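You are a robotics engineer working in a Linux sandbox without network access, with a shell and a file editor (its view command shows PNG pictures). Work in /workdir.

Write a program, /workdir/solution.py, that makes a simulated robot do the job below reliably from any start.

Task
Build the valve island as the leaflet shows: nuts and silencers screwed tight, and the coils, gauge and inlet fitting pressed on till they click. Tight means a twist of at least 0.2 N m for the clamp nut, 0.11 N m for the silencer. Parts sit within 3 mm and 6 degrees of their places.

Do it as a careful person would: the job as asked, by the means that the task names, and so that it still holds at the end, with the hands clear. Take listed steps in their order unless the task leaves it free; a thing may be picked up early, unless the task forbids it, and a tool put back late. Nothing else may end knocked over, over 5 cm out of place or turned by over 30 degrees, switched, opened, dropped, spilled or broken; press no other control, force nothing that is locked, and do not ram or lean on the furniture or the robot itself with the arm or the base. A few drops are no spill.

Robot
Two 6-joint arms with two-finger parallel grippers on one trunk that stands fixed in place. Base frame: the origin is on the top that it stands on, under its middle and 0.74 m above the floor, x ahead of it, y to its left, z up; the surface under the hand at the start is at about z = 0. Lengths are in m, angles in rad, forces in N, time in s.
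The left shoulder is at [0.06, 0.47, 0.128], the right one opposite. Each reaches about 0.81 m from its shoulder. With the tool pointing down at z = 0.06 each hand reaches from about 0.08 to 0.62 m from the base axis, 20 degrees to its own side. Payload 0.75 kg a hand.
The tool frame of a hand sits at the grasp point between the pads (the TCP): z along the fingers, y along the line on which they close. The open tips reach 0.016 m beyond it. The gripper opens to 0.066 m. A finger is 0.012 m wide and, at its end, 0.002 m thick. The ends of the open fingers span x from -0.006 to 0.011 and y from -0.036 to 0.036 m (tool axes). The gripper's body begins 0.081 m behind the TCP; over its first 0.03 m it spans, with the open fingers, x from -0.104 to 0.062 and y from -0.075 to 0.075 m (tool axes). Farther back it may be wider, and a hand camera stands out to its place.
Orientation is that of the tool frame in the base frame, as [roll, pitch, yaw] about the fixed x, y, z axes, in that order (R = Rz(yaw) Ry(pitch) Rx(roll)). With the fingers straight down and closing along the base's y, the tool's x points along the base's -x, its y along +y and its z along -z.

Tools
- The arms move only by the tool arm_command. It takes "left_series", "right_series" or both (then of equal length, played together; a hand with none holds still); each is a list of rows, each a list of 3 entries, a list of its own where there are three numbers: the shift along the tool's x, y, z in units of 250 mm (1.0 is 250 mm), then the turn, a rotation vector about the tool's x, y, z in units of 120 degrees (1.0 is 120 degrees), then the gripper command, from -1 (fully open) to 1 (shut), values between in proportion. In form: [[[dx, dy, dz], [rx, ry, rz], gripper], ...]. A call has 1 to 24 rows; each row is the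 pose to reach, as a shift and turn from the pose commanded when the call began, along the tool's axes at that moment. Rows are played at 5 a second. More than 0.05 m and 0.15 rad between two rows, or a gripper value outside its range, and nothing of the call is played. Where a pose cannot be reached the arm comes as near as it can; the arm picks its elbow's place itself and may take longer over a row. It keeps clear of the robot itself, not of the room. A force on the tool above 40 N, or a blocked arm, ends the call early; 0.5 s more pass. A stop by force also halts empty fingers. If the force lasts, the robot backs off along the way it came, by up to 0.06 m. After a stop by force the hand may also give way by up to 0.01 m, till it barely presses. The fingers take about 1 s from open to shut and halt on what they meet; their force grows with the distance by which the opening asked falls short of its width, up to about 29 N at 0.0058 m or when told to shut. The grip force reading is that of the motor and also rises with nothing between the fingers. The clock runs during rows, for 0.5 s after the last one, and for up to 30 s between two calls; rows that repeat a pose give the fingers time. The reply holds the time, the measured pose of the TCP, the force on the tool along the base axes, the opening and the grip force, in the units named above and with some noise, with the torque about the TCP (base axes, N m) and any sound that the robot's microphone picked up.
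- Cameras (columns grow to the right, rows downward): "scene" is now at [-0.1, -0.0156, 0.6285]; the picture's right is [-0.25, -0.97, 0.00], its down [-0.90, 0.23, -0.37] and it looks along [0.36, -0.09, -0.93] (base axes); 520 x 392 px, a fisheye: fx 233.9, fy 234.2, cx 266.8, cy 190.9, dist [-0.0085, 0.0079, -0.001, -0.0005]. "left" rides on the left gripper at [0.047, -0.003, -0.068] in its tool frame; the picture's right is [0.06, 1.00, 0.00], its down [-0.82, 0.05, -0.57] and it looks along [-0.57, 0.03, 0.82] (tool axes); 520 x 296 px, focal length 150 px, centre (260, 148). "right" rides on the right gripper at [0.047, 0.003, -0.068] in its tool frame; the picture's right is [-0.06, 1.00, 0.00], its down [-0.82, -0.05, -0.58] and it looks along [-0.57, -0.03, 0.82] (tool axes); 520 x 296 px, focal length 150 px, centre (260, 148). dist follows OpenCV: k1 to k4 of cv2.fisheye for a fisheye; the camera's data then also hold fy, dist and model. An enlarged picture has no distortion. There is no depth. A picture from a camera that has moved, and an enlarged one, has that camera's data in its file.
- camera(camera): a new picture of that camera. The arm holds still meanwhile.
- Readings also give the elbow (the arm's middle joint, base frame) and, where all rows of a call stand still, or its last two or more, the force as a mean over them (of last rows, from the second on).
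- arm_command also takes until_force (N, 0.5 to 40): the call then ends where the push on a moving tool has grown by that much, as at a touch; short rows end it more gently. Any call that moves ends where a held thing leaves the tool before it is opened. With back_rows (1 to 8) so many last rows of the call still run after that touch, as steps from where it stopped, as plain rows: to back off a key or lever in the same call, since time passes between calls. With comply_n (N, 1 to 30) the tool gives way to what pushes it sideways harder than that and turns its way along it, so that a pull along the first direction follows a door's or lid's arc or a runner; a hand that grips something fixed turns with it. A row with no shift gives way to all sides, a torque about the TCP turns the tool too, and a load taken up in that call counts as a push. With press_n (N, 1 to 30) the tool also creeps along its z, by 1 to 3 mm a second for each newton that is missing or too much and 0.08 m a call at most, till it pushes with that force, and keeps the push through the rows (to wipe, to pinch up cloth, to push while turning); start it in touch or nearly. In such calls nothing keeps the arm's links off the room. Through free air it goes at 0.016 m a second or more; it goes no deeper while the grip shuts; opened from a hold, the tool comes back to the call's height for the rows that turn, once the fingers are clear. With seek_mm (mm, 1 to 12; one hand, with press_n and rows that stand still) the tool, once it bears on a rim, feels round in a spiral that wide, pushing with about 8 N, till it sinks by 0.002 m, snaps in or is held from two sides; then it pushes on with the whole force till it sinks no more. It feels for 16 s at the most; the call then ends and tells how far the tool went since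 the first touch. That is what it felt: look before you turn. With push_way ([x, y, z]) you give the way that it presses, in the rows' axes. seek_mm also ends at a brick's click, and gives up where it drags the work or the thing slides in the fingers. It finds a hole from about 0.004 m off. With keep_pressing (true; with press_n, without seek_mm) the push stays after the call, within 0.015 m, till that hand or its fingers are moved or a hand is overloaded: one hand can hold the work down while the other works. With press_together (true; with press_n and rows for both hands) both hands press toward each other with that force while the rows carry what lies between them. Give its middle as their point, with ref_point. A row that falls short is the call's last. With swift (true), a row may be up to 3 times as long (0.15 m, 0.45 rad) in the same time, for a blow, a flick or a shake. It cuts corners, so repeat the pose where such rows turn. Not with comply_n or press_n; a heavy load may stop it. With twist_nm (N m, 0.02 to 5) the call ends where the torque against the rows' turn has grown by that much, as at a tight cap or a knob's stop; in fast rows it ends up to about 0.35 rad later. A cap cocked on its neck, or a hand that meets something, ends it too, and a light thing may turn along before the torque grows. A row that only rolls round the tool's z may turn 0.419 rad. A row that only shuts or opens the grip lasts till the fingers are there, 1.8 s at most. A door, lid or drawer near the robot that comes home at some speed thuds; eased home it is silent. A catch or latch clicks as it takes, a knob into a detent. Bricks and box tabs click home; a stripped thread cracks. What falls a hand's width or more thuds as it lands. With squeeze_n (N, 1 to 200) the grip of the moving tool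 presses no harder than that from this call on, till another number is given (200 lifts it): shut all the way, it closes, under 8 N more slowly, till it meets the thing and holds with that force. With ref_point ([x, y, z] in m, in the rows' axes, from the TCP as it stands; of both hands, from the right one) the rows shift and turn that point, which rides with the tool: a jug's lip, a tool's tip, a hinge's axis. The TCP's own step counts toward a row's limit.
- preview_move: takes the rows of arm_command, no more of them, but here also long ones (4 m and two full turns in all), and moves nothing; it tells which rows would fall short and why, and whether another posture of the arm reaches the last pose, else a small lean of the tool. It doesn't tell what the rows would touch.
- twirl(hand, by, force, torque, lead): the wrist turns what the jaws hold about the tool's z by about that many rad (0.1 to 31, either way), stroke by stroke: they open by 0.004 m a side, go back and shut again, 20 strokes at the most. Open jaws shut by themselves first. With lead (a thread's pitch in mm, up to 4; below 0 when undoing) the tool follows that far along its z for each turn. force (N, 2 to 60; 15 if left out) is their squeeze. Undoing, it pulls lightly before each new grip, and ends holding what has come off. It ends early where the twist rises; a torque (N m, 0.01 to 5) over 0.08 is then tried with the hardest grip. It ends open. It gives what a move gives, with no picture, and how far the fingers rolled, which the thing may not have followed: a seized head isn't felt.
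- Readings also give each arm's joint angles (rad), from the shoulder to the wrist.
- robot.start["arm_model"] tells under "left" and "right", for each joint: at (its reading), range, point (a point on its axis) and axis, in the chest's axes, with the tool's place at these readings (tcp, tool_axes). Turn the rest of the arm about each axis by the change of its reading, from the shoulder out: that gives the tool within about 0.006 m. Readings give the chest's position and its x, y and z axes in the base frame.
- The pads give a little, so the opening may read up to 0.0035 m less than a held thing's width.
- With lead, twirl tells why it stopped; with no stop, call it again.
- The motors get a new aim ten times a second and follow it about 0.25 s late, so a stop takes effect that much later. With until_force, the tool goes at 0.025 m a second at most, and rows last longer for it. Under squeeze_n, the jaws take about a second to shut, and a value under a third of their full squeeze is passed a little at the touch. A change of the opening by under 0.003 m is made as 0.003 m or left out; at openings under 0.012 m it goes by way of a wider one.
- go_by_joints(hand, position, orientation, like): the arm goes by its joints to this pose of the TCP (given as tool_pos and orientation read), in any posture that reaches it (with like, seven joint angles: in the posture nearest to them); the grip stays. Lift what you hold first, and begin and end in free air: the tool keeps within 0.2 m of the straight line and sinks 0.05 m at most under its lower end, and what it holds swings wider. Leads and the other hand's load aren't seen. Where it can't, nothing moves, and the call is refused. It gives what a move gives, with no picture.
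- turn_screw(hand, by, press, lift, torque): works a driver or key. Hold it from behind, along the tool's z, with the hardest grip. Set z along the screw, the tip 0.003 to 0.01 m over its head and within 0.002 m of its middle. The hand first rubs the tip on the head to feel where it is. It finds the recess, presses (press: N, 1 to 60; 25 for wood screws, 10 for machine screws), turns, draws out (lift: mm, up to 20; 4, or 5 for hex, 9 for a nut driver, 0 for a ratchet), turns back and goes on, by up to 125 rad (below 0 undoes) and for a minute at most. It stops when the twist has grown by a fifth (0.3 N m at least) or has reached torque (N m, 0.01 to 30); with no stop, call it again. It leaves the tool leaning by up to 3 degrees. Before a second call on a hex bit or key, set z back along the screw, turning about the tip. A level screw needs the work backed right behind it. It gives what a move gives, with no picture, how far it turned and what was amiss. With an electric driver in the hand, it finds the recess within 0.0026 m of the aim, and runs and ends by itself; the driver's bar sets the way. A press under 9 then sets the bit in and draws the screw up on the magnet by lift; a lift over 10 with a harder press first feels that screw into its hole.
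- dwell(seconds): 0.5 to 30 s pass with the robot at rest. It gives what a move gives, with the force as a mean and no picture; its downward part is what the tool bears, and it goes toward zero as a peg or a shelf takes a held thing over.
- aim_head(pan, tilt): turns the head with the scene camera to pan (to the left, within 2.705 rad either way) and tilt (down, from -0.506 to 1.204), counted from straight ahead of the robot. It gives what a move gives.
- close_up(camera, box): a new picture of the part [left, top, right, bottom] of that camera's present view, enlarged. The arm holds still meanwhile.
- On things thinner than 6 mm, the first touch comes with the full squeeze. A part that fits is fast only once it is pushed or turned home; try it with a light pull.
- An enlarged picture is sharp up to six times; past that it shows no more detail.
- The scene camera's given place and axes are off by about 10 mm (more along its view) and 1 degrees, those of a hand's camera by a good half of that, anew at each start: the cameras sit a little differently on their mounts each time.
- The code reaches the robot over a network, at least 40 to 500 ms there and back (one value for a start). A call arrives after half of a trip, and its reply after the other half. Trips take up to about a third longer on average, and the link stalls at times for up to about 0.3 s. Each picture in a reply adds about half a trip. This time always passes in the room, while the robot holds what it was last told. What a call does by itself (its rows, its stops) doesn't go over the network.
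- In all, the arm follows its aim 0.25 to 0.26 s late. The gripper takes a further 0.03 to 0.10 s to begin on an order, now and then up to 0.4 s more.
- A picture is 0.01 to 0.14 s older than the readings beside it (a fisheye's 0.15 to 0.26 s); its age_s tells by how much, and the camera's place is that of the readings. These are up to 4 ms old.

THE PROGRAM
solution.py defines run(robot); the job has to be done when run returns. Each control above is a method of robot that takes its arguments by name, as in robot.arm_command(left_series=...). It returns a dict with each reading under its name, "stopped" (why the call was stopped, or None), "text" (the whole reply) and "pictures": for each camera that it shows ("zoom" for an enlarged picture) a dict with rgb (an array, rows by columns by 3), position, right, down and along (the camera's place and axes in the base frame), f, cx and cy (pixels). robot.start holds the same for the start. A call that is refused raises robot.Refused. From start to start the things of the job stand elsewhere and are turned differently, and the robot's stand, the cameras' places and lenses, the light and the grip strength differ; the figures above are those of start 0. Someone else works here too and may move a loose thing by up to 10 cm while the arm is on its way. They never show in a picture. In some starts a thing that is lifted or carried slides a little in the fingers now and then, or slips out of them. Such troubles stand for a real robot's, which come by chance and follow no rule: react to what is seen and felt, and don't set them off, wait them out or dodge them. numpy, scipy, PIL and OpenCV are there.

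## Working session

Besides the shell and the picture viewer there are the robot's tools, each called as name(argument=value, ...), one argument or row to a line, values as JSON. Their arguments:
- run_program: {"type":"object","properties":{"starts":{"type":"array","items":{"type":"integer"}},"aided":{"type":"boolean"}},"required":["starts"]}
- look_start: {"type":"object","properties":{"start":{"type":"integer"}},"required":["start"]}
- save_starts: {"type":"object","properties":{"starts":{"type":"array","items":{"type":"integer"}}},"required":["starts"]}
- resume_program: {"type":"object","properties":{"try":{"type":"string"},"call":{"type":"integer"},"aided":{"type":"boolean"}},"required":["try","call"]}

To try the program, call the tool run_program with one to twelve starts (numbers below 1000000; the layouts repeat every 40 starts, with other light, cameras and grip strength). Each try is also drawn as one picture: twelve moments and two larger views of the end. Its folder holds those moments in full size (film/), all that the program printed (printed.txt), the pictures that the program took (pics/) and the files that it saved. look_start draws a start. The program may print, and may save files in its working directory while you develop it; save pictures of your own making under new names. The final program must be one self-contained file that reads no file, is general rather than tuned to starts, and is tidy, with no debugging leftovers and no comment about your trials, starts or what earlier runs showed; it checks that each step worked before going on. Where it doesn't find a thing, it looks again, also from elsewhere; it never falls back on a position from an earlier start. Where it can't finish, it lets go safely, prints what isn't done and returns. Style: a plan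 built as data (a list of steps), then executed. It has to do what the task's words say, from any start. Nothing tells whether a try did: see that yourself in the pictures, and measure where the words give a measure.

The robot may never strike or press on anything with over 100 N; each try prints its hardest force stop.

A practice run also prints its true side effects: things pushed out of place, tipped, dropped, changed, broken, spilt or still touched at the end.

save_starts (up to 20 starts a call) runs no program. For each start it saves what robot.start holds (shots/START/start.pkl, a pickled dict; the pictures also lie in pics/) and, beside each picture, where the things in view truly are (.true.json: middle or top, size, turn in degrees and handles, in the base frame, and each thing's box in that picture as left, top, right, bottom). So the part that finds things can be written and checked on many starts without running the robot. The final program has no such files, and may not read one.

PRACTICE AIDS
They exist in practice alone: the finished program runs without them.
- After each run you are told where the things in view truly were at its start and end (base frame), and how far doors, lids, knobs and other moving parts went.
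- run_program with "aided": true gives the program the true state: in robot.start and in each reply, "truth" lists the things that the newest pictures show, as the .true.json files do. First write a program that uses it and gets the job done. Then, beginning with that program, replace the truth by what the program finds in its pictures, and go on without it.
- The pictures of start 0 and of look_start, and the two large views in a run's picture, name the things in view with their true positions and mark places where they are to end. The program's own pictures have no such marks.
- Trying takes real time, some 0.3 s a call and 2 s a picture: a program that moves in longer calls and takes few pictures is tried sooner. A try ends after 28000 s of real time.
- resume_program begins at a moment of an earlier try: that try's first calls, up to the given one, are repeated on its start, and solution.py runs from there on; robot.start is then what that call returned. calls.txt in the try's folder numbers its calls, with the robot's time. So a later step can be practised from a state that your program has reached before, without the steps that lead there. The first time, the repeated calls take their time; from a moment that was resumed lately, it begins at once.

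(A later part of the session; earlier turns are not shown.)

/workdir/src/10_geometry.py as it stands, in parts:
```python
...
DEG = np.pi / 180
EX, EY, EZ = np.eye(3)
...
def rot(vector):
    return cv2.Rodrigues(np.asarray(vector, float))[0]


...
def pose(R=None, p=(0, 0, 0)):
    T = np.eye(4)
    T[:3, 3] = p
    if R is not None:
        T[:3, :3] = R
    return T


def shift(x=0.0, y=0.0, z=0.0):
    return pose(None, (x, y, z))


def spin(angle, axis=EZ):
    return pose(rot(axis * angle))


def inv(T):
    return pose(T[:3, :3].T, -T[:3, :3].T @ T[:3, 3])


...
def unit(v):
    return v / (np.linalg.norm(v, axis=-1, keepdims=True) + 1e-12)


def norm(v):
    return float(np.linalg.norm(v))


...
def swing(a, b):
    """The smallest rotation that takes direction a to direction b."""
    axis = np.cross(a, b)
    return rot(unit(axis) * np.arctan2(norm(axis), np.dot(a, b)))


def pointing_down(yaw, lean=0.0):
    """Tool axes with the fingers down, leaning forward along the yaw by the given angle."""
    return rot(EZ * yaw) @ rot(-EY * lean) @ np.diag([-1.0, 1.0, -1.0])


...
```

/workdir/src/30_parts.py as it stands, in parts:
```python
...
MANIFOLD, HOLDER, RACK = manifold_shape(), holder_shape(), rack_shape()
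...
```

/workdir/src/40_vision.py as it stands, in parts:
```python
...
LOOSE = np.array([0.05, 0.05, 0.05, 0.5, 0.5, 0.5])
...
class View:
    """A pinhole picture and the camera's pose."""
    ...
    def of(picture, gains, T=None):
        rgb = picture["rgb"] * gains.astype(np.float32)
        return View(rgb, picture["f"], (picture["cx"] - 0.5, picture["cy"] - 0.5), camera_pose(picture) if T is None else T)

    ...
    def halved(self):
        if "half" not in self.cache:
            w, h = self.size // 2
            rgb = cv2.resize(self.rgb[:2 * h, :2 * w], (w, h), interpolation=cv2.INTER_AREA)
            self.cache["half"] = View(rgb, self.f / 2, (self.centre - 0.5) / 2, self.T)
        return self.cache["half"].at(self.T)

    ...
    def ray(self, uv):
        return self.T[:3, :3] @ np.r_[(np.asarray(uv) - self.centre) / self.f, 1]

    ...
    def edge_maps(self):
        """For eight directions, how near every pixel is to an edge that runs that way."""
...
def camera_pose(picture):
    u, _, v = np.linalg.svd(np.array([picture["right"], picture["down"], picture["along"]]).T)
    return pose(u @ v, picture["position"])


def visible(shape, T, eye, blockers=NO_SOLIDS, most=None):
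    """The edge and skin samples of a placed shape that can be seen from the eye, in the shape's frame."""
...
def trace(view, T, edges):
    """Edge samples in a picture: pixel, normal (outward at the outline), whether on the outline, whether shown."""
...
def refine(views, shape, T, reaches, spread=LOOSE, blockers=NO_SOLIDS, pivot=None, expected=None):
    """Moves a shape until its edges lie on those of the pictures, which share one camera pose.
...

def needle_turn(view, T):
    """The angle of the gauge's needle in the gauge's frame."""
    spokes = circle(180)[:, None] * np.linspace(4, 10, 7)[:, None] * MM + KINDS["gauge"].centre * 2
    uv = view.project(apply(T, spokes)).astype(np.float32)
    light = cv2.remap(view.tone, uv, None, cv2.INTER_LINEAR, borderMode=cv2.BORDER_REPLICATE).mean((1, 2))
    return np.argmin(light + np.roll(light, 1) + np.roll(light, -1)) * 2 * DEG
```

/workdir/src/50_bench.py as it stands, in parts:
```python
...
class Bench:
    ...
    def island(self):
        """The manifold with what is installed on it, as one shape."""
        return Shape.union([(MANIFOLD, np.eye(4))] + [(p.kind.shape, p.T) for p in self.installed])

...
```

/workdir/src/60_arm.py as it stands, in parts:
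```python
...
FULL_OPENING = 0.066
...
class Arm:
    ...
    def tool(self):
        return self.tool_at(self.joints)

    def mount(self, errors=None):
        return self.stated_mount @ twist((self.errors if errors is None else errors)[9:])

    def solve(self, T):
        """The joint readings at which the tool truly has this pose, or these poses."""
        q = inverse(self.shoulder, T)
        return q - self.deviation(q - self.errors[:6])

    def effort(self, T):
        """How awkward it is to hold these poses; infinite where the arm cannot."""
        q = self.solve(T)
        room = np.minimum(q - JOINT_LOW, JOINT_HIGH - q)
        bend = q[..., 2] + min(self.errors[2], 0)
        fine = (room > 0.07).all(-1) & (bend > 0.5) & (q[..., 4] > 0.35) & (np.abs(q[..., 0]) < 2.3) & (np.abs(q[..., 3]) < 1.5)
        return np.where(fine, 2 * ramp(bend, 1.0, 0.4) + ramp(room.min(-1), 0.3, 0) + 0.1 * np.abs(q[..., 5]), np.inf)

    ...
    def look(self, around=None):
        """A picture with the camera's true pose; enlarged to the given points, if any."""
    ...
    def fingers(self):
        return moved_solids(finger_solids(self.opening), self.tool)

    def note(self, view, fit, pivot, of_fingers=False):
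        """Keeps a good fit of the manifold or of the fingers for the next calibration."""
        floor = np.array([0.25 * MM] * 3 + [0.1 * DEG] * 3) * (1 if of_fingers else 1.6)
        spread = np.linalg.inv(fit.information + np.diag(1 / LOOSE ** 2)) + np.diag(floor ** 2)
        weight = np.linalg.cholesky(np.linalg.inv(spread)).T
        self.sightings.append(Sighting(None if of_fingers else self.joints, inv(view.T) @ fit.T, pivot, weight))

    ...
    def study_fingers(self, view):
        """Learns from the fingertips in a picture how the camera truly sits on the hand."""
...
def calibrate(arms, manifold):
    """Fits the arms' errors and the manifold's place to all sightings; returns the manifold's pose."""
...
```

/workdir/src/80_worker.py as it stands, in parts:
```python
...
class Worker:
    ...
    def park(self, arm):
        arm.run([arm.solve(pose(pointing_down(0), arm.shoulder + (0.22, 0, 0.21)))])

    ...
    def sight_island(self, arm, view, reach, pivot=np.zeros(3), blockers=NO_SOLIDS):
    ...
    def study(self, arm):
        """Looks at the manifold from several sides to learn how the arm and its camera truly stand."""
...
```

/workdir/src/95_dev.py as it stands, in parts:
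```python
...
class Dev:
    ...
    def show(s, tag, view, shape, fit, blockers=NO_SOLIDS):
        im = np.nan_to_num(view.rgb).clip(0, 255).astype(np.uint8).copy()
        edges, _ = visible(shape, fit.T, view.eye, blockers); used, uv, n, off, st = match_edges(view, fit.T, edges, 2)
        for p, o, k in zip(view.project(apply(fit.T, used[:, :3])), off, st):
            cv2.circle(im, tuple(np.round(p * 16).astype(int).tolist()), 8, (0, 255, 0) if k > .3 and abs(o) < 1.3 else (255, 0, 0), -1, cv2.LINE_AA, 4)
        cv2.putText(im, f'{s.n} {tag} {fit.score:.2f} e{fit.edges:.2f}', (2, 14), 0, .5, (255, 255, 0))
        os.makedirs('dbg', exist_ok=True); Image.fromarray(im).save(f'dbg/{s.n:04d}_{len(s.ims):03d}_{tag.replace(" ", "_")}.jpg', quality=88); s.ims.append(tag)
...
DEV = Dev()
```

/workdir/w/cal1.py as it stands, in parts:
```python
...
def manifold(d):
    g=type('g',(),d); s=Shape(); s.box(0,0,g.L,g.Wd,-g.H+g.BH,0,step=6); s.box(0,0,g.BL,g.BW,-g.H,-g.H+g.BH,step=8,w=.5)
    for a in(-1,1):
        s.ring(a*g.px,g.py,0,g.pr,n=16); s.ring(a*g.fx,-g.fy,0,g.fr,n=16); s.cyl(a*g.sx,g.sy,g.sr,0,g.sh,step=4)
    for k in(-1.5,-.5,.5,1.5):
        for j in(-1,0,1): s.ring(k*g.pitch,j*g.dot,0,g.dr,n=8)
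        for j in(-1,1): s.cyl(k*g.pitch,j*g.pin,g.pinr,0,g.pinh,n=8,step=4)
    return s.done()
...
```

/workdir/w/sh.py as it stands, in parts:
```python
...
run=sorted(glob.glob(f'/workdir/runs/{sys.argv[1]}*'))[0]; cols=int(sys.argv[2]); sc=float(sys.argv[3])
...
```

```bash
cd /workdir && cat src/80_worker.py src/95_dev.py w/x2.py w/lib.py w/dbg.py w/sh.py; ls runs; ls runs/010_start1 | head -30; ls w
```

```text
# ---------------------------------------------------------------- the worker

HEAD_TILT = 1.1
SURVEY_TILES = [(xs, (y - 0.2, y + 0.2)) for xs in ((-0.04, 0.35), (0.32, 0.74)) for y in (0.19, -0.19, 0.57, -0.57)]


def fisheye_pixels(picture, points):
    local = apply(inv(camera_pose(picture)), points)
    radius = np.hypot(local[:, 0], local[:, 1]) + 1e-9
    angle = np.arctan2(radius, local[:, 2])
    angle = angle * np.polyval([*picture["dist"][::-1], 1], angle ** 2)
    return local[:, :2] * (angle / radius)[:, None] * (picture["f"], picture["fy"]) + (picture["cx"], picture["cy"])


class Worker:
    def __init__(self, robot):
        self.link = Link(robot)
        self.arms = [Arm(self.link, side) for side in SHOULDERS]
        self.bench = Bench()
        self.head_mount = np.eye(4)

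    def park(self, arm):
        arm.run([arm.solve(pose(pointing_down(0), arm.shoulder + (0.22, 0, 0.21)))])

    def head_views(self):
        self.link.call("aim_head", pan=0.0, tilt=HEAD_TILT)
        whole, views = self.link.picture("scene"), []
        limit = np.array(whole["rgb"].shape[1::-1])
        for xs, ys in SURVEY_TILES:
            uv = fisheye_pixels(whole, cuboid(xs, ys, (0,)))
            picture = self.link.picture("scene", (*np.maximum(uv.min(0), 0), *np.minimum(uv.max(0), limit)))
            views.append(View.of(picture, self.link.gains["scene"]))
        return views

    def prepare(self):
        for arm in self.arms:
            self.park(arm)
        views = self.head_views()
        seen = self.bench.find_fixtures(plan_view(views))
        if seen is None:
            raise Setback("the manifold is not in sight")
        for arm in self.arms:
            self.study(arm)
        self.head_mount = inv(views[0].T) @ self.bench.manifold @ inv(seen) @ views[0].T
        plan = plan_view([view.at(view.T @ self.head_mount) for view in views])
        self.bench.find_leaflet(plan)
        self.bench.loose = self.bench.find_parts(plan, {kind: kind.count for kind in KINDS.values()})
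        DEV.show("survey", plan, Shape.union(self.bench.members()), Fit(np.eye(4), len(self.bench.loose)))  #dev
        DEV.say([(p.kind.name, round(float(p.score), 2)) for p in self.bench.loose])  #dev

    def sight_island(self, arm, view, reach, pivot=np.zeros(3), blockers=NO_SOLIDS):
        shape, T = self.bench.island(), self.bench.manifold
        blockers = np.concatenate([blockers, arm.fingers()])
        if reach > 0.01:
            poses = [shift(z=dz) @ T @ spin(yaw * DEG) for dz in (-0.02, -0.01, 0, 0.01, 0.02) for yaw in (-4.5, -3, -1.5, 0, 1.5, 3, 4.5)]
            fit = self.turn_search(view, shape, poses, blockers)
        else:
            fit = refine([view], shape, T, (5, 3.5, 2.2, 1.4, 1), [0.005] * 3 + [1.5 * DEG] * 3, blockers, pivot)
        DEV.show("island", view, shape, fit, blockers)  #dev
        return fit

    def turn_search(self, view, shape, poses, blockers):
        """For an arm whose errors are not known yet: tries turns of the camera, which shift the whole picture."""
        small, steps, found = view.halved(), 16, []
        maps = np.pad(small.edge_maps(), ((0, 0), (steps, steps), (steps, steps)))
        windows = np.lib.stride_tricks.sliding_window_view(maps, (2 * steps + 1,) * 2, (1, 2))
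        for T in poses:
            edges = visible(shape, T, view.eye, blockers, most=350)[0]
            uv, normal, _, shown = trace(small, T, edges)
            way = np.rint(np.arctan2(normal[shown, 1], normal[shown, 0]) * 8 / np.pi).astype(int) % 8
            x, y = np.rint(uv[shown]).astype(int).T
            scores = windows[way, y, x].sum(0) / (len(x) + 20)
            row, column = np.unravel_index(scores.argmax(), scores.shape)
            middle = uv[shown].mean(0) if len(x) else small.centre
            turn = swing(unit(small.ray(middle)), unit(small.ray(middle + (column - steps, row - steps))))
            found.append((scores.max(), shift(*view.eye) @ pose(turn) @ shift(*-view.eye) @ T))
        return max((refine([view], shape, T, (12, 9, 6, 4, 2.5, 1.5, 1), LOOSE, blockers, np.zeros(3))
                    for _, T in sorted(found, key=lambda item: -item[0])[:6]), key=lambda fit: fit.edges)

    def study(self, arm):
        """Looks at the manifold from several sides to learn how the arm and its camera truly stand."""
        views = ((0.0, -0.25, 0.0, 0.066), (0.0, 0.1, 0.9, 0.03), (0.06, -0.2, -1.1, 0.066), (-0.05, -0.3, 1.9, 0.03),
                 (0.08, 0.15, -2.1, 0.066), (-0.08, 0.3, 0.0, 0.045))
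        for along, lean, roll, opening in views:
            spot = self.bench.manifold[:3, 3] + unit(arm.shoulder * EY) * (along + 0.03)
            yaw = np.arctan2(*(spot - arm.shoulder)[1::-1])
            R = pointing_down(yaw, lean) @ rot(EZ * roll)
            sight = R @ unit(arm.mount()[:3, 2] + EZ * 0.5)
            eye = spot + sight * 0.215 / sight[2]
            T = pose(R, eye - R @ arm.mount()[:3, 3])
            while not np.isfinite(arm.effort(T)) and norm((T[:3, 3] - arm.shoulder)[:2]) > 0.3:
                T = shift(*(-0.02 * np.array([np.cos(yaw), np.sin(yaw), 0]))) @ T
            arm.grip = opening
            arm.run([arm.solve(T)], hold=4)
            view = arm.look()
            arm.study_fingers(view)
            fit = self.sight_island(arm, view, 0.04)
            if fit.edges > 0.45 and fit.seen > 300:
                arm.note(view, fit, np.zeros(3))
            self.bench.manifold = calibrate(self.arms, self.bench.manifold)
        arm.grip = FULL_OPENING
        self.park(arm)


import pickle, time, os
from PIL import Image
np.set_printoptions(precision=2, suppress=True, linewidth=200)
class Dev:
    def __init__(s): s.n = 0; s.clock = 0; s.ims = []; s.data = []; s.page = 0; s.t0 = time.time(); s.truth = []
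    def call(s, control, arguments, reply):
        s.n += 1; s.clock = reply.get('clock', s.clock)
        if reply.get('truth'): s.truth = reply['truth']
        keys = ('clock', 'left_', 'right_', 'chest', 'head')
        extra = [l for l in reply['text'].split('\n') if l.strip() and not l.startswith(keys) and 'joints allow' not in l]
        if control not in ('camera', 'close_up') and (extra or reply.get('stopped')): s.say('   >', control, {k: v for k, v in arguments.items() if 'series' not in k}, ' | '.join(extra)[:500])
    def say(s, *a): print(f'[{s.n} {s.clock:.0f}s]', *[round(float(x), 2) if isinstance(x, (float, np.floating)) else x for x in a], flush=True)
    def mmdeg(s, T): x = untwist(T); return np.r_[x[:3] * 1e3, x[3:] / DEG]
    def show(s, tag, view, shape, fit, blockers=NO_SOLIDS):
        im = np.nan_to_num(view.rgb).clip(0, 255).astype(np.uint8).copy()
        edges, _ = visible(shape, fit.T, view.eye, blockers); used, uv, n, off, st = match_edges(view, fit.T, edges, 2)
        for p, o, k in zip(view.project(apply(fit.T, used[:, :3])), off, st):
            cv2.circle(im, tuple(np.round(p * 16).astype(int).tolist()), 8, (0, 255, 0) if k > .3 and abs(o) < 1.3 else (255, 0, 0), -1, cv2.LINE_AA, 4)
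        cv2.putText(im, f'{s.n} {tag} {fit.score:.2f} e{fit.edges:.2f}', (2, 14), 0, .5, (255, 255, 0))
        os.makedirs('dbg', exist_ok=True); Image.fromarray(im).save(f'dbg/{s.n:04d}_{len(s.ims):03d}_{tag.replace(" ", "_")}.jpg', quality=88); s.ims.append(tag)
    def keep(s, name, obj): pickle.dump(obj, open(name + '.pkl', 'wb'))
DEV = Dev()
def run(robot):
    w=Worker(robot); w.prepare(); b=w.bench; log=[]; rng=np.random.default_rng(0)
    DEV.say('real',time.time()-DEV.t0)
    for p in b.loose:
        if p.kind.name=='gauge' or (p.kind.name=='silencer' and not any(e['name']=='silencer' for e in log)) or p.kind.name=='clamp nut' and not any(e['name']=='clamp nut' for e in log): log.append(dict(name=p.kind.name,P=p.middle))
    log.append(dict(name='inlet fitting',P=np.array([.482,-.246,.007]))); log.append(dict(name='holder',P=(b.manifold@b.holder)[:3,3])); out=[]
    arm=w.arms[1]
    for e in log:
        P=e['P']; yaw=np.arctan2(*(P-arm.shoulder)[1::-1]); k=0
        for lean,roll in((0,0),(.3,0),(0,1.6),(0,-1.6),(0,2.8),(-.5,0),(.45,.8)):
            R=pointing_down(yaw,lean)@rot(EZ*roll); T=pose(R,P-R@[0,0,.075])
            if not np.isfinite(arm.effort(T)) or apply(T,hand_corners(.066))[:,2].min()<.03: continue
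            up=shift(z=.08)@T
            if np.isnan(arm.solve(up)).any(): continue
            if distance_to(np.concatenate([moved_solids(PALM_SOLIDS,T),moved_solids(finger_solids(.066),T)]),b.cloud()).min()<.008: continue
            arm.run([arm.solve(up)]); arm.line(T,hold=2); n=DEV.n; e0=DEV.mmdeg(inv(T)@arm.tool); er=arm.settle(T); DEV.say('settle',e0,DEV.n-n,er*1e3)
            v=arm.look(P+cuboid(*[(-1,1)]*3)*(.02 if e['name']!='holder' else .09)); out.append(dict(name=e['name'],rgb=v.rgb.astype(np.float16),f=v.f,c=v.centre,T=v.T,P=P)); arm.line(up)
        DEV.say([t for t in DEV.truth if t['name'].split()[-1]==e['name'].split()[-1]])
    DEV.keep('views',out)
import glob
for _f in sorted(glob.glob('/workdir/src/[1-9]*.py'))+['/workdir/w/dbg.py']: exec(compile(open(_f).read(),_f,'exec'))
from PIL import Image
import pickle,glob,time,sys
np.set_printoptions(precision=2,suppress=True,linewidth=170)
def draw(view,items,scale=1,blockers=NO_SOLIDS):
    im=np.nan_to_num(cv2.resize(view.rgb,None,fx=scale,fy=scale,interpolation=cv2.INTER_CUBIC)).clip(0,255).astype(np.uint8).copy()
    for shape,T in items:
        edges,_=visible(shape,T,view.eye,blockers); used,uv,n,off,st=match_edges(view,T,edges,2)
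        for p,o,s in zip(view.project(apply(T,used[:,:3])),off,st):
            cv2.circle(im,tuple(np.round(((p+.5)*scale-.5)*16).astype(int)),10,(0,255,0) if s>.3 and abs(o)<1.2 else (255,0,0),-1,cv2.LINE_AA,4)
    return im
def sheet(ims,cols,path='/workdir/w/c.png',labels=None):
    h=max(i.shape[0] for i in ims); w=max(i.shape[1] for i in ims); W=np.zeros((h*((len(ims)+cols-1)//cols),w*cols,3),np.uint8)
    for k,i in enumerate(ims):
        y,x=(k//cols)*h,(k%cols)*w; W[y:y+i.shape[0],x:x+i.shape[1]]=i
        if labels: cv2.putText(W,labels[k],(x+2,y+11),0,.4,(255,255,0))
    Image.fromarray(W).save(path)
def mmdeg(T): x=untwist(T); return np.r_[x[:3]*1e3,x[3:]/DEG]
import sys,glob,re,os
from PIL import Image
# sh.py RUNPREFIX cols scale regex [from to]
run=sorted(glob.glob(f'/workdir/runs/{sys.argv[1]}*'))[0]; cols=int(sys.argv[2]); sc=float(sys.argv[3])
fs=[f for f in sorted(glob.glob(run+'/dbg/*.jpg')) if re.search(sys.argv[4],os.path.basename(f)) and (len(sys.argv)<6 or int(sys.argv[5])<=int(os.path.basename(f)[:4])<=int(sys.argv[6]))][:24]
if os.path.exists('/workdir/w/c.png'): os.remove('/workdir/w/c.png')
ims=[Image.open(f) for f in fs]; ims=[i.resize((int(i.width*sc),int(i.height*sc)),Image.LANCZOS) for i in ims]
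w=max(i.width for i in ims); h=max(i.height for i in ims); W=Image.new('RGB',(w*cols,h*((len(ims)+cols-1)//cols)))
for k,i in enumerate(ims): W.paste(i,((k%cols)*w,(k//cols)*h))
W.save('/workdir/w/c.png'); print(len(ims))
003_start1
004_start1
005_start1
006_start15
006_start29
006_start34
006_start7
007_start15
008_start1
009_start1
010_start1
calls.txt
dbg
film
film.png
pics
printed.txt
solution.py
views.pkl
a.png
b.png
ba.py
base.py
c.png
cal1.py
cal2.py
cal3.py
cal4.py
cal5.py
cal6.py
dbg.py
kin0.py
lay.py
lib.py
lm.py
mont.py
r0.png
sh.py
t1.py
t2.py
t3.py
t4.py
t5.py
t6.py
t7.py
t8.py
t9.py
top.py
v1.py
v2.py
vis0.py
x1.py
x2.py
```

```bash
cd /workdir && python3 w/sh.py 010 3 1 island; cat runs/010_start1/printed.txt | head -60; ls runs/010_start1/pics | head -50
```

```text
12
[14 13s] calibrated [ 0.82  0.19 -0.07 -2.68 -3.28 -2.15  0.   -0.    0.07 -0.8   2.47  0.32 -0.23  0.04 -0.38] [ 0. -0.  0.  0. -0. -0.  0. -0.  0. -0. -0. -0.  0. -0. -0.] [260.73 -54.19  30.02  -0.    -0.   -91.4 ] rms 0.35
[16 17s] calibrated [-0.09 -0.03  0.43 -2.89 -3.45 -3.53 -0.42 -0.2  -0.24 -0.92  2.38  0.68 -0.46  0.02 -0.45] [ 0.  0.  0. -0. -0.  0.  0. -0.  0.  0.  0. -0.  0. -0. -0.] [253.03 -55.81  30.03  -0.    -0.   -90.95] rms 0.42
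[18 23s] calibrated [ 1.11 -0.31  0.83 -3.24 -3.31 -3.33 -0.51 -0.15 -0.28 -1.1   2.51  0.66 -0.29  0.31 -0.37] [ 0. -0.  0.  0. -0.  0.  0. -0. -0.  0.  0. -0.  0. -0. -0.] [261.77 -50.01  30.04   0.     0.   -89.95] rms 4.88
[21 30s] calibrated [ 1.52 -0.8   1.38 -3.08 -3.6  -4.09 -1.48  0.26 -0.74 -1.25  2.79  0.84 -0.18  0.25 -0.41] [-0. -0.  0.  0. -0. -0.  0.  0.  0.  0. -0. -0. -0.  0. -0.] [267.07 -47.08  30.06   0.     0.   -88.78] rms 6.02
[24 40s] calibrated [ 2.21 -0.92  1.21 -3.11 -3.42 -4.    0.    0.22 -0.52 -0.93  2.98  0.63 -0.16  0.17 -0.41] [ 0.  0.  0. -0. -0.  0. -0. -0. -0. -0.  0.  0.  0.  0.  0.] [272.62 -44.84  30.06   0.     0.   -88.17] rms 5.87
[26 46s] calibrated [ 2.45 -0.33  0.1  -3.34 -2.66 -4.42  0.15 -0.16  0.21 -1.1   3.07  0.51 -0.12  0.12 -0.43] [ 0. -0.  0.  0. -0.  0.  0.  0.  0. -0.  0.  0. -0. -0.  0.] [274.79 -45.7   30.04   0.     0.   -87.6 ] rms 5.83
[29 56s] calibrated [ 1.34 -0.54  0.35 -3.57 -2.58 -4.35  0.3  -0.16  0.11 -1.15  3.07  0.52 -0.11  0.14 -0.43] [-0.96 -0.11 -0.22  0.47 -0.5  -1.64 -0.   -0.    0.11 -3.47  5.11  4.21 -0.09  0.72 -0.28] [262.68 -48.78  30.21   0.     0.   -88.78] rms 5.6
[31 60s] calibrated [-0.12  0.1  -0.59 -3.4  -2.46 -4.4   0.03 -0.24  0.48 -1.13  3.06  0.53 -0.14  0.13 -0.43] [-1.8  -2.21  3.48  2.67 -1.71 -1.36  0.02  0.31 -1.38 -2.8   4.81  4.45 -0.14  0.41 -0.27] [251.83 -57.08  30.05  -0.    -0.   -90.18] rms 5.3
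[33 66s] calibrated [ 0.03 -0.45  0.27 -3.4  -2.78 -4.34  0.23 -0.23  0.17 -1.15  3.08  0.52 -0.11  0.15 -0.43] [-1.22 -2.29  3.42  1.92 -2.22 -0.67 -0.31  1.99 -0.77 -2.91  5.64  4.3   0.28  0.42 -0.32] [252.29 -54.39  30.13  -0.    -0.   -90.1 ] rms 5.58
[36 74s] calibrated [-0.13 -0.98  1.11 -3.42 -3.08 -4.33  0.46 -0.2  -0.13 -1.18  3.11  0.51 -0.08  0.16 -0.43] [-0.99 -2.55  3.05  2.49 -1.99 -0.47 -1.84  7.54 -2.21 -2.81  5.39  4.3   0.28  0.19 -0.37] [249.97 -52.72  30.2   -0.    -0.   -90.25] rms 5.91
[39 84s] calibrated [ 0.14 -0.89  0.96 -3.42 -3.03 -4.39  0.42 -0.21 -0.08 -1.16  3.11  0.51 -0.09  0.16 -0.43] [-1.07 -2.16  1.91  2.33 -0.99 -0.88 -0.6   9.35 -1.06 -3.17  5.58  4.38  0.29  0.12 -0.37] [252.55 -52.21  30.18   0.     0.   -89.94] rms 6.22
[41 90s] calibrated [ 0.21 -1.67  2.2  -3.42 -3.46 -4.31  0.77 -0.13 -0.52 -1.21  3.15  0.5  -0.04  0.19 -0.42] [-0.59 -1.29  0.44  2.17 -0.08 -0.26 -0.85  3.    0.05 -2.96  5.82  4.51  0.41  0.27 -0.35] [251.87 -48.57  30.19   0.     0.   -89.94] rms 6.7
[42 95s] [('blue valve', 0.86), ('blue valve', 0.86), ('seal plate', 0.83), ('seal plate', 0.82), ('seal plate', 0.81), ('seal plate', 0.81), ('clamp bar', 0.75), ('clamp nut', 0.83), ('red valve', 0.77), ('gauge', 0.76), ('clamp nut', 0.78), ('coil', 0.74), ('coil', 0.73), ('coil', 0.71), ('silver valve', 0.68), ('coil', 0.65), ('silencer', 0.57), ('silencer', 0.52)]
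[42 95s] real 72.98
[45 115s] settle [-0.7   0.09 -1.25  0.07 -0.11  0.2 ] 1 [ 0.1  -0.1  -0.59 -1.5   1.21  3.81]
[52 126s] settle [-0.97 -0.24 -1.03 -0.25 -0.37  0.15] 3 [ 0.14 -0.35  0.07  5.27 -3.94 -3.2 ]
[54 129s] [{'name': 'clamp nut', 'centre': [0.365, -0.001, 0.008], 'size': [0.026, 0.026, 0.015], 'yaw': 85.0, 'tilt': 0, 'foot_top_z': [0.0, 0.015]}, {'name': 'clamp nut', 'centre': [0.143, 0.044, 0.008], 'size': [0.026, 0.026, 0.015], 'yaw': 115.0, 'tilt': 0, 'foot_top_z': [0.0, 0.015]}]
[61 139s] settle [ 1.18  1.15  0.56 -0.32  0.34  0.05] 5 [-0.7  -1.1  -0.89 -1.4   8.7  -1.09]
[69 151s] settle [ 0.78 -0.2   1.8  -0.13 -0.1   0.3 ] 4 [-0.21 -0.02  0.95  1.44 -1.6  -1.85]
[78 163s] settle [-0.63  0.76 -1.03 -0.19  0.14  0.36] 5 [ 0.71 -0.22  0.86 -0.04 -4.06 -3.5 ]
[84 174s] settle [ 1.27  0.72 -0.37  0.03  0.16 -0.16] 1 [-0.21  0.31  0.97 -0.64  0.21 -2.65]
[89 186s] settle [ 0.18  0.11  0.17  0.   -0.04  0.22] 0 [-0.19 -0.08  0.17  0.59 -0.52  3.86]
[98 202s] settle [-1.3  -0.17 -1.66  0.03 -0.04  0.06] 5 [  1.3    0.64   2.63   2.97 -10.26  -3.68]
[105 212s] settle [-0.44 -0.67  2.18  0.18 -0.05 -0.14] 3 [-0.18 -0.18  0.15 -3.34  0.06 -3.2 ]
[107 214s] []
[114 225s] settle [ 0.72  0.19  1.97 -0.06  1.09  0.  ] 5 [-0.85  0.18 -0.26  0.5   6.8   1.33]
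[118 232s]    > arm_command {} right hand out of reach, approached as far as the arm can: row 4 (row 4: the arm would meet the robot's body; short by 0.006 m and 0.0 rad)
[119 233s]    > arm_command {} right hand out of reach, approached as far as the arm can: row 2 (row 2: the arm would meet the robot's body; short by 0.004 m and 0.0 rad)
[120 234s]    > arm_command {} right hand out of reach, approached as far as the arm can: row 2 (row 2: the arm would meet the robot's body; short by 0.004 m and 0.0 rad)
[121 235s]    > arm_command {} right hand out of reach, approached as far as the arm can: row 1 (row 1: the arm would meet the robot's body; short by 0.003 m and 0.0 rad)
[123 237s] settle [ 0.77 -0.29 -5.63  0.46  0.01  0.08] 5 [ 0.66 -0.92 -4.64 -2.93 -9.63  1.57]
[133 253s] settle [-1.84  0.83 -5.85 -0.22 -0.42 -0.5 ] 5 [  1.46  -1.03  -3.94  -3.28 -14.65  -1.48]
[143 270s] settle [ 0.05 -0.   -5.92  0.06 -0.31 -0.17] 5 [  0.46  -0.61  -4.25  -2.91 -11.6   -3.86]
[152 286s] settle [ 5.45  1.48 -7.24 -0.16 -0.28 -0.6 ] 5 [  3.72  -1.25  -3.06  -7.69 -24.73   1.8 ]
[154 288s] [{'name': 'silencer', 'centre': [0.204, -0.519, 0.009], 'size': [0.022, 0.019, 0.047], 'yaw': 178.0, 'tilt': 91, 'foot_top_z': [-0.001, 0.019]}]
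[161 299s] settle [ -7.07  -3.71 -12.08   0.33  -0.89   0.37] 5 [-1.46 -0.54 -5.18  2.82 -5.37 -0.43]
[170 314s] settle [ -0.46   6.08 -24.6   -2.06   0.14   0.33] 5 [ -3.07  -2.03 -10.65  -3.99   2.75   0.88]
[180 333s] settle [  0.84  -6.72 -24.44   2.02  -0.09  -0.08] 5 [ -2.98  -2.5  -10.44  -0.48   2.32  -0.3 ]
[190 353s] settle [  6.56   3.08 -27.99  -0.69   2.47   0.36] 5 [ -4.08  -2.16 -11.03  -0.97   8.41   1.32]
[199 369s] settle [ -6.65   5.16 -11.    -0.42  -0.6   -0.22] 5 [ -0.18   0.42  -2.89   4.94 -13.07  -0.08]
[201 371s] []
[208 380s] settle [-2.82 -1.29 -8.85  0.11 -0.36  0.22] 5 [-1.18 -1.54 -5.15 -2.08 -6.63  0.16]
[217 393s] settle [-6.45 -1.57 -6.04  0.29 -0.89  0.15] 5 [-2.81 -1.97 -5.82 -2.66  4.89  0.87]
[226 406s] settle [  0.24   4.04 -11.15  -1.07   0.3    0.33] 5 [-1.58 -0.68 -5.21  1.82 -2.58 -0.53]
[236 423s] settle [-0.66 -3.03 -7.75  0.61  0.14 -0.12] 5 [-2.29 -0.89 -5.61 -0.3  -0.46  0.27]
[246 443s] settle [ 3.01  1.27 -8.75 -0.29  0.68  0.17] 5 [-1.78 -1.8  -6.41 -3.54  0.43  0.17]
[255 458s] settle [ 2.9  -1.39 -9.97 -0.16 -0.5   0.2 ] 5 [-0.77 -0.63 -4.93  3.58 -7.31  0.54]
[257 460s] []
000_left.json
000_left.png
000_right.json
000_right.png
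000_scene.json
000_scene.png
004_scene.json
004_scene.png
005_zoom.json
005_zoom.png
006_zoom.json
006_zoom.png
007_zoom.json
007_zoom.png
008_zoom.json
008_zoom.png
009_zoom.json
009_zoom.png
010_zoom.json
010_zoom.png
011_zoom.json
011_zoom.png
012_zoom.json
012_zoom.png
015_left.json
015_left.png
017_left.json
017_left.png
020_left.json
020_left.png
024_left.json
024_left.png
028_left.json
028_left.png
031_left.json
031_left.png
035_right.json
035_right.png
038_right.json
038_right.png
041_right.json
041_right.png
045_right.json
045_right.png
049_right.json
049_right.png
052_right.json
052_right.png
058_zoom.json
058_zoom.png
```

View /workdir/w/c.png

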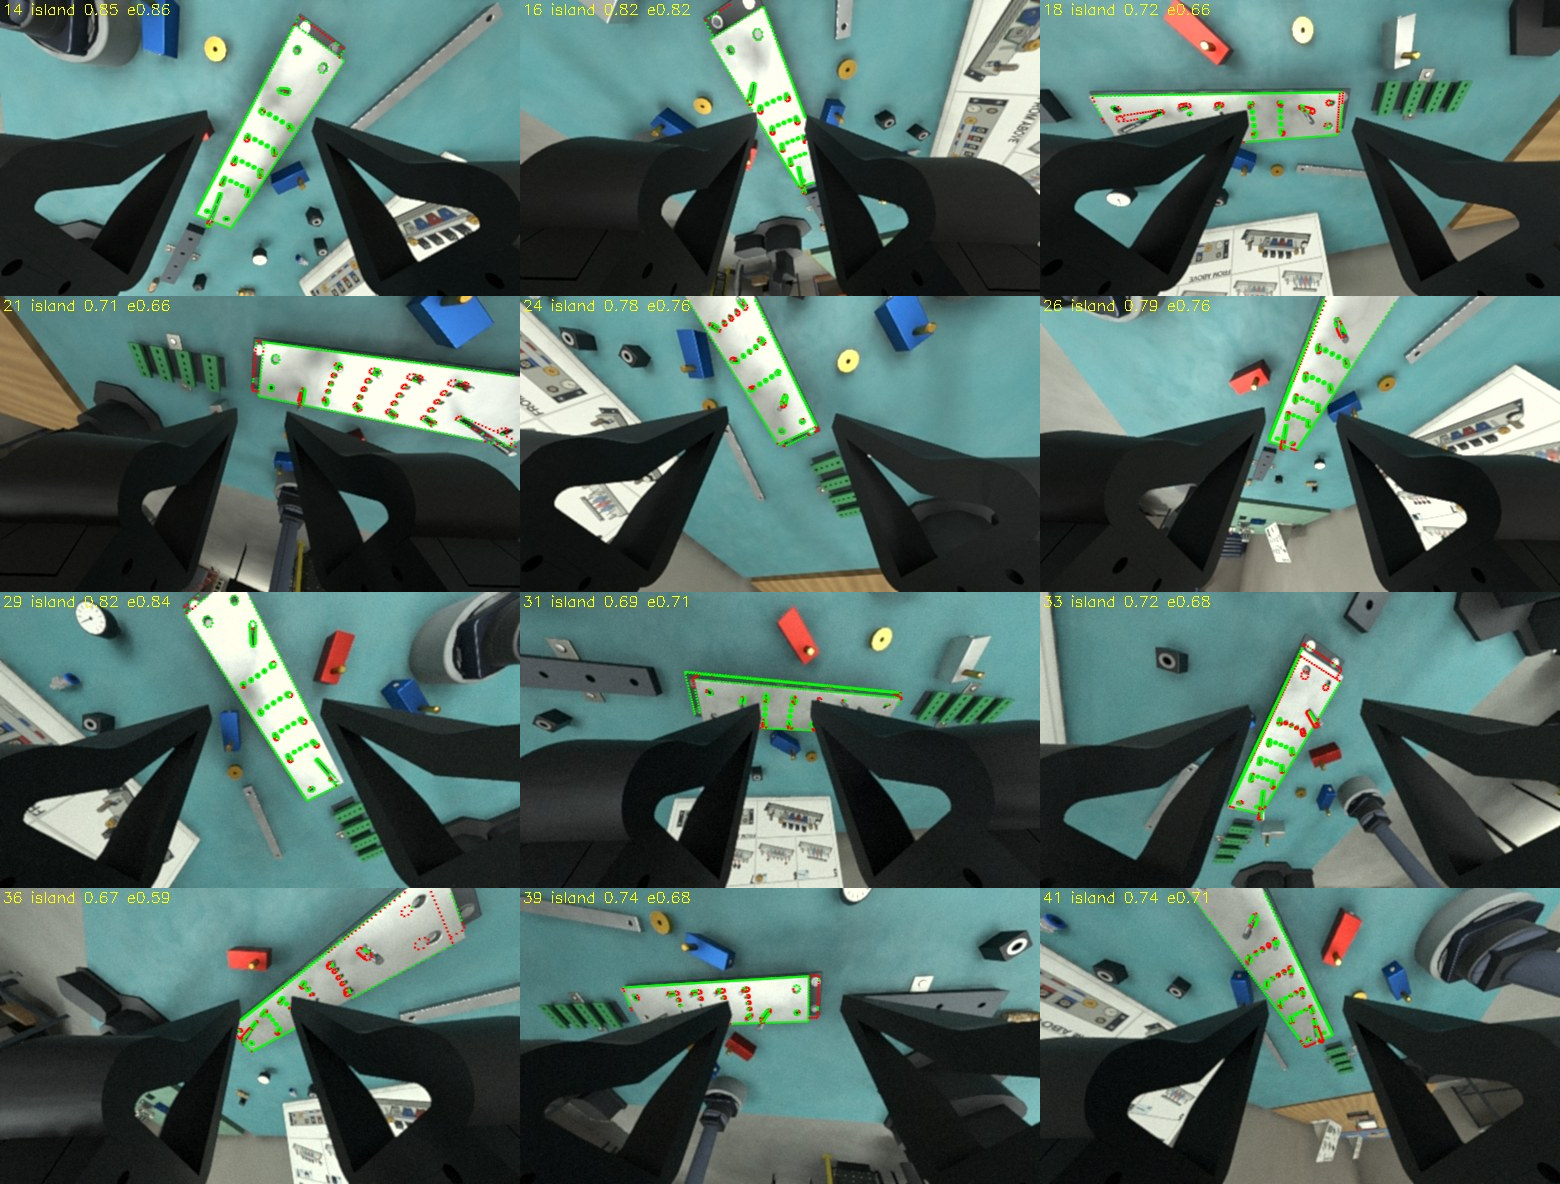

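```bash
cd /workdir && cat runs/010_start1/pics/015_left.json; head -40 runs/010_start1/calls.txt | cut -c1-200; cat w/v2.py; python3 -c "
import pickle;s=pickle.load(open('shots/1/start.pkl','rb'));print(s.keys());print(s['text'][:1500])"
```

```text
{"position": [0.2238, 0.0408, 0.2347], "right": [0.9072, 0.4191, 0.0349], "down": [0.3857, -0.8623, 0.3281], "along": [0.1677, -0.2842, -0.944], "f": 150.1, "cx": 260.0, "cy": 148.0, "age_s": 0.043}1 0.9 s arm_command
2 2.7 s arm_command
3 4.0 s aim_head
4 4.1 s camera
5 4.3 s close_up
6 4.5 s close_up
7 4.7 s close_up
8 5.0 s close_up
9 5.2 s close_up
10 5.4 s close_up
11 5.6 s close_up
12 5.8 s close_up
13 12.9 s arm_command
14 13.1 s camera
15 17.1 s arm_command
16 17.2 s camera
17 22.6 s arm_command
18 22.8 s camera
19 29.0 s arm_command
20 30.4 s arm_command
21 30.6 s camera
22 37.0 s arm_command
23 40.0 s arm_command
24 40.2 s camera
25 46.2 s arm_command
26 46.4 s camera
27 51.3 s arm_command
28 55.8 s arm_command
29 55.9 s camera
30 60.0 s arm_command
31 60.1 s camera
32 66.3 s arm_command
33 66.4 s camera
34 73.1 s arm_command
35 74.3 s arm_command
36 74.5 s camera
37 81.3 s arm_command
38 83.9 s arm_command
39 84.0 s camera
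40 90.5 s arm_command
exec(open('/workdir/w/lib.py').read())
ims=[]
for s in map(int,sys.argv[1:]):
    L=pickle.load(open(f'/workdir/runs/006_start{s}/log.pkl','rb')); t=time.time()
    g=colour_gains(L[0]['pic']['rgb']); plan=plan_view([View.of(e['pic'],g) for e in L[1:]]); b=Bench(); print(s,b.find_fixtures(plan),time.time()-t)
    print(mmdeg(b.manifold),mmdeg(inv(b.manifold)@b.holder),mmdeg(inv(b.manifold)@b.rack))
    b.loose=b.find_parts(plan,{k:k.count for k in KINDS.values()}); print(len(b.loose),time.time()-t)
    print([(p.kind.name,round(float(p.score),2),round(float(p.T[2,2]),1)) for p in b.loose])
    ims.append(draw(plan,b.members())[50:790,100:1460])
sheet(ims,1)
dict_keys(['stopped', 'text', 'clock', 'left_tool_pos', 'left_orientation', 'left_ft_force', 'left_wrist_torque', 'left_opening', 'left_gripper_force', 'left_joint angles', 'left_elbow', 'right_tool_pos', 'right_orientation', 'right_ft_force', 'right_wrist_torque', 'right_opening', 'right_gripper_force', 'right_joint angles', 'right_elbow', 'chest position', 'chest axes', 'head pan, tilt', 'pictures', 'arm_model'])
clock: 0.0
left_tool_pos: [0.3006, 0.4703, 0.3247]
left_orientation: [-3.139, -0.012, 3.142]
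left_ft_force: [1.4, -0.4, -0.8]
left_wrist_torque: [0.02, 0.03, 0.03]
left_opening: 0.066
left_gripper_force: 0.1
left_joint angles: [-0.003, -0.333, 0.0, 1.587, 0.002, 1.901, -0.003]
left_elbow: [0.018, 0.4699, 0.4311]
right_tool_pos: [0.2816, -0.3099, 0.3452]
right_orientation: [-3.133, -0.009, 3.141]
right_ft_force: [-0.2, -0.4, -0.9]
right_wrist_torque: [-0.02, 0.03, 0.03]
right_opening: 0.066
right_gripper_force: 0.0
right_joint angles: [0.627, -0.206, 0.0, 1.398, -0.002, 1.962, 0.625]
right_elbow: [0.0581, -0.4718, 0.4341]
chest position: [-0.0001, 0.0001, 0.1282]
chest axes: [[1.0, 0.0, 0.0], [0.0, 1.0, 0.0], [0.0, 0.0, 1.0]]
head pan, tilt: [0.002, 1.201]
```

```bash
cd /workdir && python3 - <<'EOF'
import re
s=open('src/80_worker.py').read()
old=s[s.index("    def sight_island("):]
new='''    def study(self, arm):
        """Looks at the manifold from several sides to learn how the arm and its camera truly stand."""
        for along, lean, roll, opening in STUDY_VIEWS:
            spot = self.bench.manifold[:3, 3] + unit(arm.shoulder * EY) * along
            yaw = np.arctan2(*(spot - arm.shoulder)[1::-1])
            R = pointing_down(yaw, lean) @ rot(EZ * roll)
            sight = R @ unit(arm.mount()[:3, 2] + 2.5 * EZ)
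            T = pose(R, spot + sight * 0.215 / sight[2] - R @ arm.mount()[:3, 3])
            while not np.isfinite(arm.effort(T)) and norm((T[:3, 3] - arm.shoulder)[:2]) > 0.3:
                T = shift(*(-0.02 * np.array([np.cos(yaw), np.sin(yaw), 0]))) @ T
            arm.grip = opening
            arm.run([arm.solve(T)], hold=4)
            self.learn(arm, arm.look())
        arm.grip = FULL_OPENING
        self.park(arm)

    def learn(self, arm, view):
        arm.study_fingers(view)
        fit = search_island(view, self.bench.island(), self.bench.manifold, arm.fingers())
        DEV.show("study", view, MANIFOLD, fit, arm.fingers())  #dev
        if fit.edges > 0.7 and fit.seen > 300:
            arm.note(view, fit, np.zeros(3))
        self.bench.manifold = calibrate(self.arms, self.bench.manifold)
'''
s=s.replace(old,new)
s=s.replace('''

def fisheye_pixels''','''STUDY_VIEWS = (     # how far from the manifold's middle, lean, roll, opening
    (0.03, -0.2, 0.0, 0.066), (0.05, 0.1, 1.0, 0.066), (0.06, -0.1, -1.3, 0.03),
    (0.08, 0.15, -2.2, 0.066), (-0.04, 0.3, 0.0, 0.045), (0.0, -0.2, 2.0, 0.03))


def fisheye_pixels''')
open('src/80_worker.py','w').write(s)
s=open('src/40_vision.py').read()
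s=s.replace('''def needle_turn''','''def search_island(view, shape, expected, blockers):
    """Finds the manifold in a wide picture although the camera's pose may be off by some degrees."""
    small, steps, found = view.halved(), 16, []
    maps = np.pad(small.edge_maps(), ((0, 0), (steps, steps), (steps, steps)))
    windows = np.lib.stride_tricks.sliding_window_view(maps, (2 * steps + 1,) * 2, (1, 2))
    for rise, yaw in itertools.product(np.linspace(-0.02, 0.02, 5), np.linspace(-4.5, 4.5, 7) * DEG):
        T = shift(z=rise) @ expected @ spin(yaw)
        uv, normal, _, shown = trace(small, T, visible(shape, T, view.eye, blockers, most=350)[0])
        if shown.any():
            way = np.rint(np.arctan2(normal[shown, 1], normal[shown, 0]) * 8 / np.pi).astype(int) % 8
            x, y = np.rint(uv[shown]).astype(int).T
            scores = windows[way, y, x].sum(0) / (len(x) + 20)
            offset = np.array(np.unravel_index(scores.argmax(), scores.shape))[::-1] - steps
            turn = swing(unit(small.ray(uv[shown].mean(0))), unit(small.ray(uv[shown].mean(0) + offset)))
            found.append((scores.max(), shift(*view.eye) @ pose(turn) @ shift(*-view.eye) @ T))

    def best(starts, reaches):
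        return max((refine([view], shape, T, reaches, LOOSE, blockers, np.zeros(3)) for T in starts), key=lambda fit: fit.edges)

    fit = best([expected] + [T for _, T in sorted(found, key=lambda item: -item[0])[:4]], (10, 7, 4.5, 3, 2, 1.3))
    for slides in (np.linspace(-0.024, 0.024, 9), np.linspace(-0.006, 0.006, 5)):
        fit = best([fit.T @ shift(x) for x in slides], (3.5, 3, 2.2, 1.6, 1.2, 1))
    return fit


def needle_turn''')
open('src/40_vision.py','w').write(s)
EOF
cat > w/off.py <<'EOF'
exec(open('/workdir/w/lib.py').read())
import json,os
def loadpic(p):
    d=json.load(open(p[:-4]+'.json')); d['rgb']=np.array(Image.open(p).convert('RGB')); return d
EOF
cat > w/v3.py <<'EOF'
exec(open('/workdir/w/off.py').read())
os.chdir('/workdir/w'); os.system('rm -rf dbg')
class R: start=pickle.load(open('/workdir/shots/1/start.pkl','rb'))
w=Worker(R); w.bench.manifold=pose(rot(EZ*-91.4*DEG),(.2607,-.0542,.03))
ps=[p for p in sorted(glob.glob('/workdir/runs/010_start1/pics/*.png')) if ('left' in p or 'right' in p) and '000' not in p]
for k,p in enumerate(ps):
    arm=w.arms[k//6]; pic=loadpic(p); w.link.readings[arm.side+'_opening']=(.066,.03,.066,.03,.066,.045)[k%6]
    arm.read=camera_pose(pic)@inv(arm.stated_mount); t=time.time()
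    w.learn(arm,View.of(pic,w.link.gains[arm.side],arm.tool@arm.mount())); print(time.time()-t)
os.system('mkdir -p /workdir/runs/999; rm -rf /workdir/runs/999/dbg; mv dbg /workdir/runs/999/')
EOF
export OMP_NUM_THREADS=1 OPENBLAS_NUM_THREADS=1; python3 w/v3.py && python3 w/sh.py 999 3 1 study
```

```text
[0 0s] calibrated [ 0.91  0.45 -0.69 -1.72 -2.02 -0.53  0.07 -0.02  0.47  0.12  1.95  0.48 -0.61 -0.35 -0.39] [ 0. -0.  0.  0. -0. -0.  0. -0. -0.  0. -0. -0.  0. -0.  0.] [262.64 -50.28  30.29  -0.    -0.   -92.31] rms 0.85
1.3716354370117188
[0 0s] calibrated [-0.42 -0.11  0.54 -2.94 -3.47 -3.38 -0.31 -0.24 -0.28 -0.49  2.27  0.69 -0.41  0.02 -0.43] [-0. -0. -0.  0. -0. -0. -0. -0. -0. -0.  0. -0.  0.  0.  0.] [249.94 -56.6   30.03  -0.    -0.   -91.44] rms 0.45
1.2324333190917969
[0 0s] calibrated [-0.67 -0.24  0.79 -3.02 -3.64 -3.87 -0.3  -0.22 -0.1  -0.5   2.41  0.51 -0.32  0.03 -0.41] [-0.  0.  0.  0.  0. -0. -0. -0.  0.  0. -0.  0.  0. -0. -0.] [247.89 -57.29  30.03  -0.    -0.   -91.21] rms 0.43
1.1756563186645508
[0 0s] calibrated [-0.67 -0.28  0.84 -3.03 -3.68 -3.96 -0.3  -0.21 -0.08 -0.51  2.44  0.54 -0.3   0.04 -0.43] [ 0.  0.  0.  0. -0. -0. -0. -0.  0.  0.  0.  0.  0. -0.  0.] [247.92 -57.28  30.03  -0.    -0.   -91.1 ] rms 0.42
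0.7526445388793945
[0 0s] calibrated [-1.16 -0.79  1.46 -3.05 -4.02 -4.72  0.64  0.12  0.07 -0.32  2.66  0.44 -0.19 -0.11 -0.45] [ 0. -0.  0.  0.  0.  0.  0. -0. -0.  0.  0. -0. -0.  0. -0.] [243.6  -58.07  30.01  -0.    -0.   -90.79] rms 1.75
0.6665668487548828
[0 0s] calibrated [-1.31 -0.06  0.02 -3.37 -3.09 -5.14  0.95  0.24  1.19 -0.45  2.74  0.45 -0.11 -0.04 -0.44] [-0. -0.  0.  0.  0.  0. -0.  0.  0.  0. -0. -0. -0.  0. -0.] [241.86 -61.    30.01  -0.    -0.   -90.58] rms 2.46
0.7626993656158447
[0 0s] calibrated [-0.57 -0.1   0.17 -3.01 -2.96 -5.02  0.95  0.25  1.19 -0.38  2.69  0.43 -0.13 -0.07 -0.42] [ 0.15 -0.29  0.46  0.61  0.71  0.06 -0.01 -0.   -0.18 -2.14  4.9   3.64  0.19  0.33 -0.02] [250.05 -56.27  29.56  -0.    -0.   -90.06] rms 2.87
0.9556500911712646
[0 0s] calibrated [-0.6   0.04 -0.14 -3.37 -3.03 -5.19  0.9   0.26  1.24 -0.46  2.74  0.45 -0.11 -0.04 -0.44] [-1.56 -2.89  4.53  2.65 -2.17 -1.55  0.75  0.2  -1.19 -2.72  4.64  4.26 -0.06  0.35 -0.27] [248.65 -59.08  30.03   0.     0.   -89.81] rms 2.24
0.9991297721862793
[0 0s] calibrated [-0.81 -0.72  1.08 -3.35 -3.49 -5.09  1.22  0.16  0.81 -0.43  2.75  0.43 -0.09 -0.05 -0.44] [-0.85 -2.86  4.34  2.47 -2.32 -0.44  0.71  0.95 -1.12 -2.63  4.95  3.99  0.17  0.24 -0.34] [245.57 -56.72  30.13  -0.    -0.   -90.15] rms 3.05
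1.169701099395752
[0 0s] calibrated [-0.82 -0.74  1.11 -3.35 -3.5  -5.08  1.23  0.15  0.8  -0.43  2.76  0.43 -0.09 -0.05 -0.44] [-0.82 -2.87  4.32  2.46 -2.29 -0.38  0.7   0.96 -1.13 -2.65  4.91  4.15  0.17  0.25 -0.34] [245.45 -56.66  30.13  -0.    -0.   -90.17] rms 2.99
0.7390687465667725
[0 0s] calibrated [-0.82 -0.77  1.16 -3.35 -3.52 -5.07  1.25  0.15  0.78 -0.43  2.76  0.43 -0.09 -0.05 -0.44] [-0.8  -2.86  4.31  2.46 -2.29 -0.37  0.69  0.97 -1.15 -2.63  4.9   4.11  0.15  0.25 -0.32] [245.35 -56.55  30.14  -0.    -0.   -90.18] rms 2.93
0.7557096481323242
[0 0s] calibrated [-0.82 -0.79  1.19 -3.35 -3.53 -5.07  1.25  0.15  0.77 -0.43  2.76  0.43 -0.09 -0.05 -0.44] [-0.78 -2.85  4.29  2.45 -2.27 -0.34  0.68  0.98 -1.15 -2.64  4.88  4.16  0.15  0.25 -0.32] [245.32 -56.48  30.14  -0.    -0.   -90.18] rms 2.87
0.789196252822876
12
```

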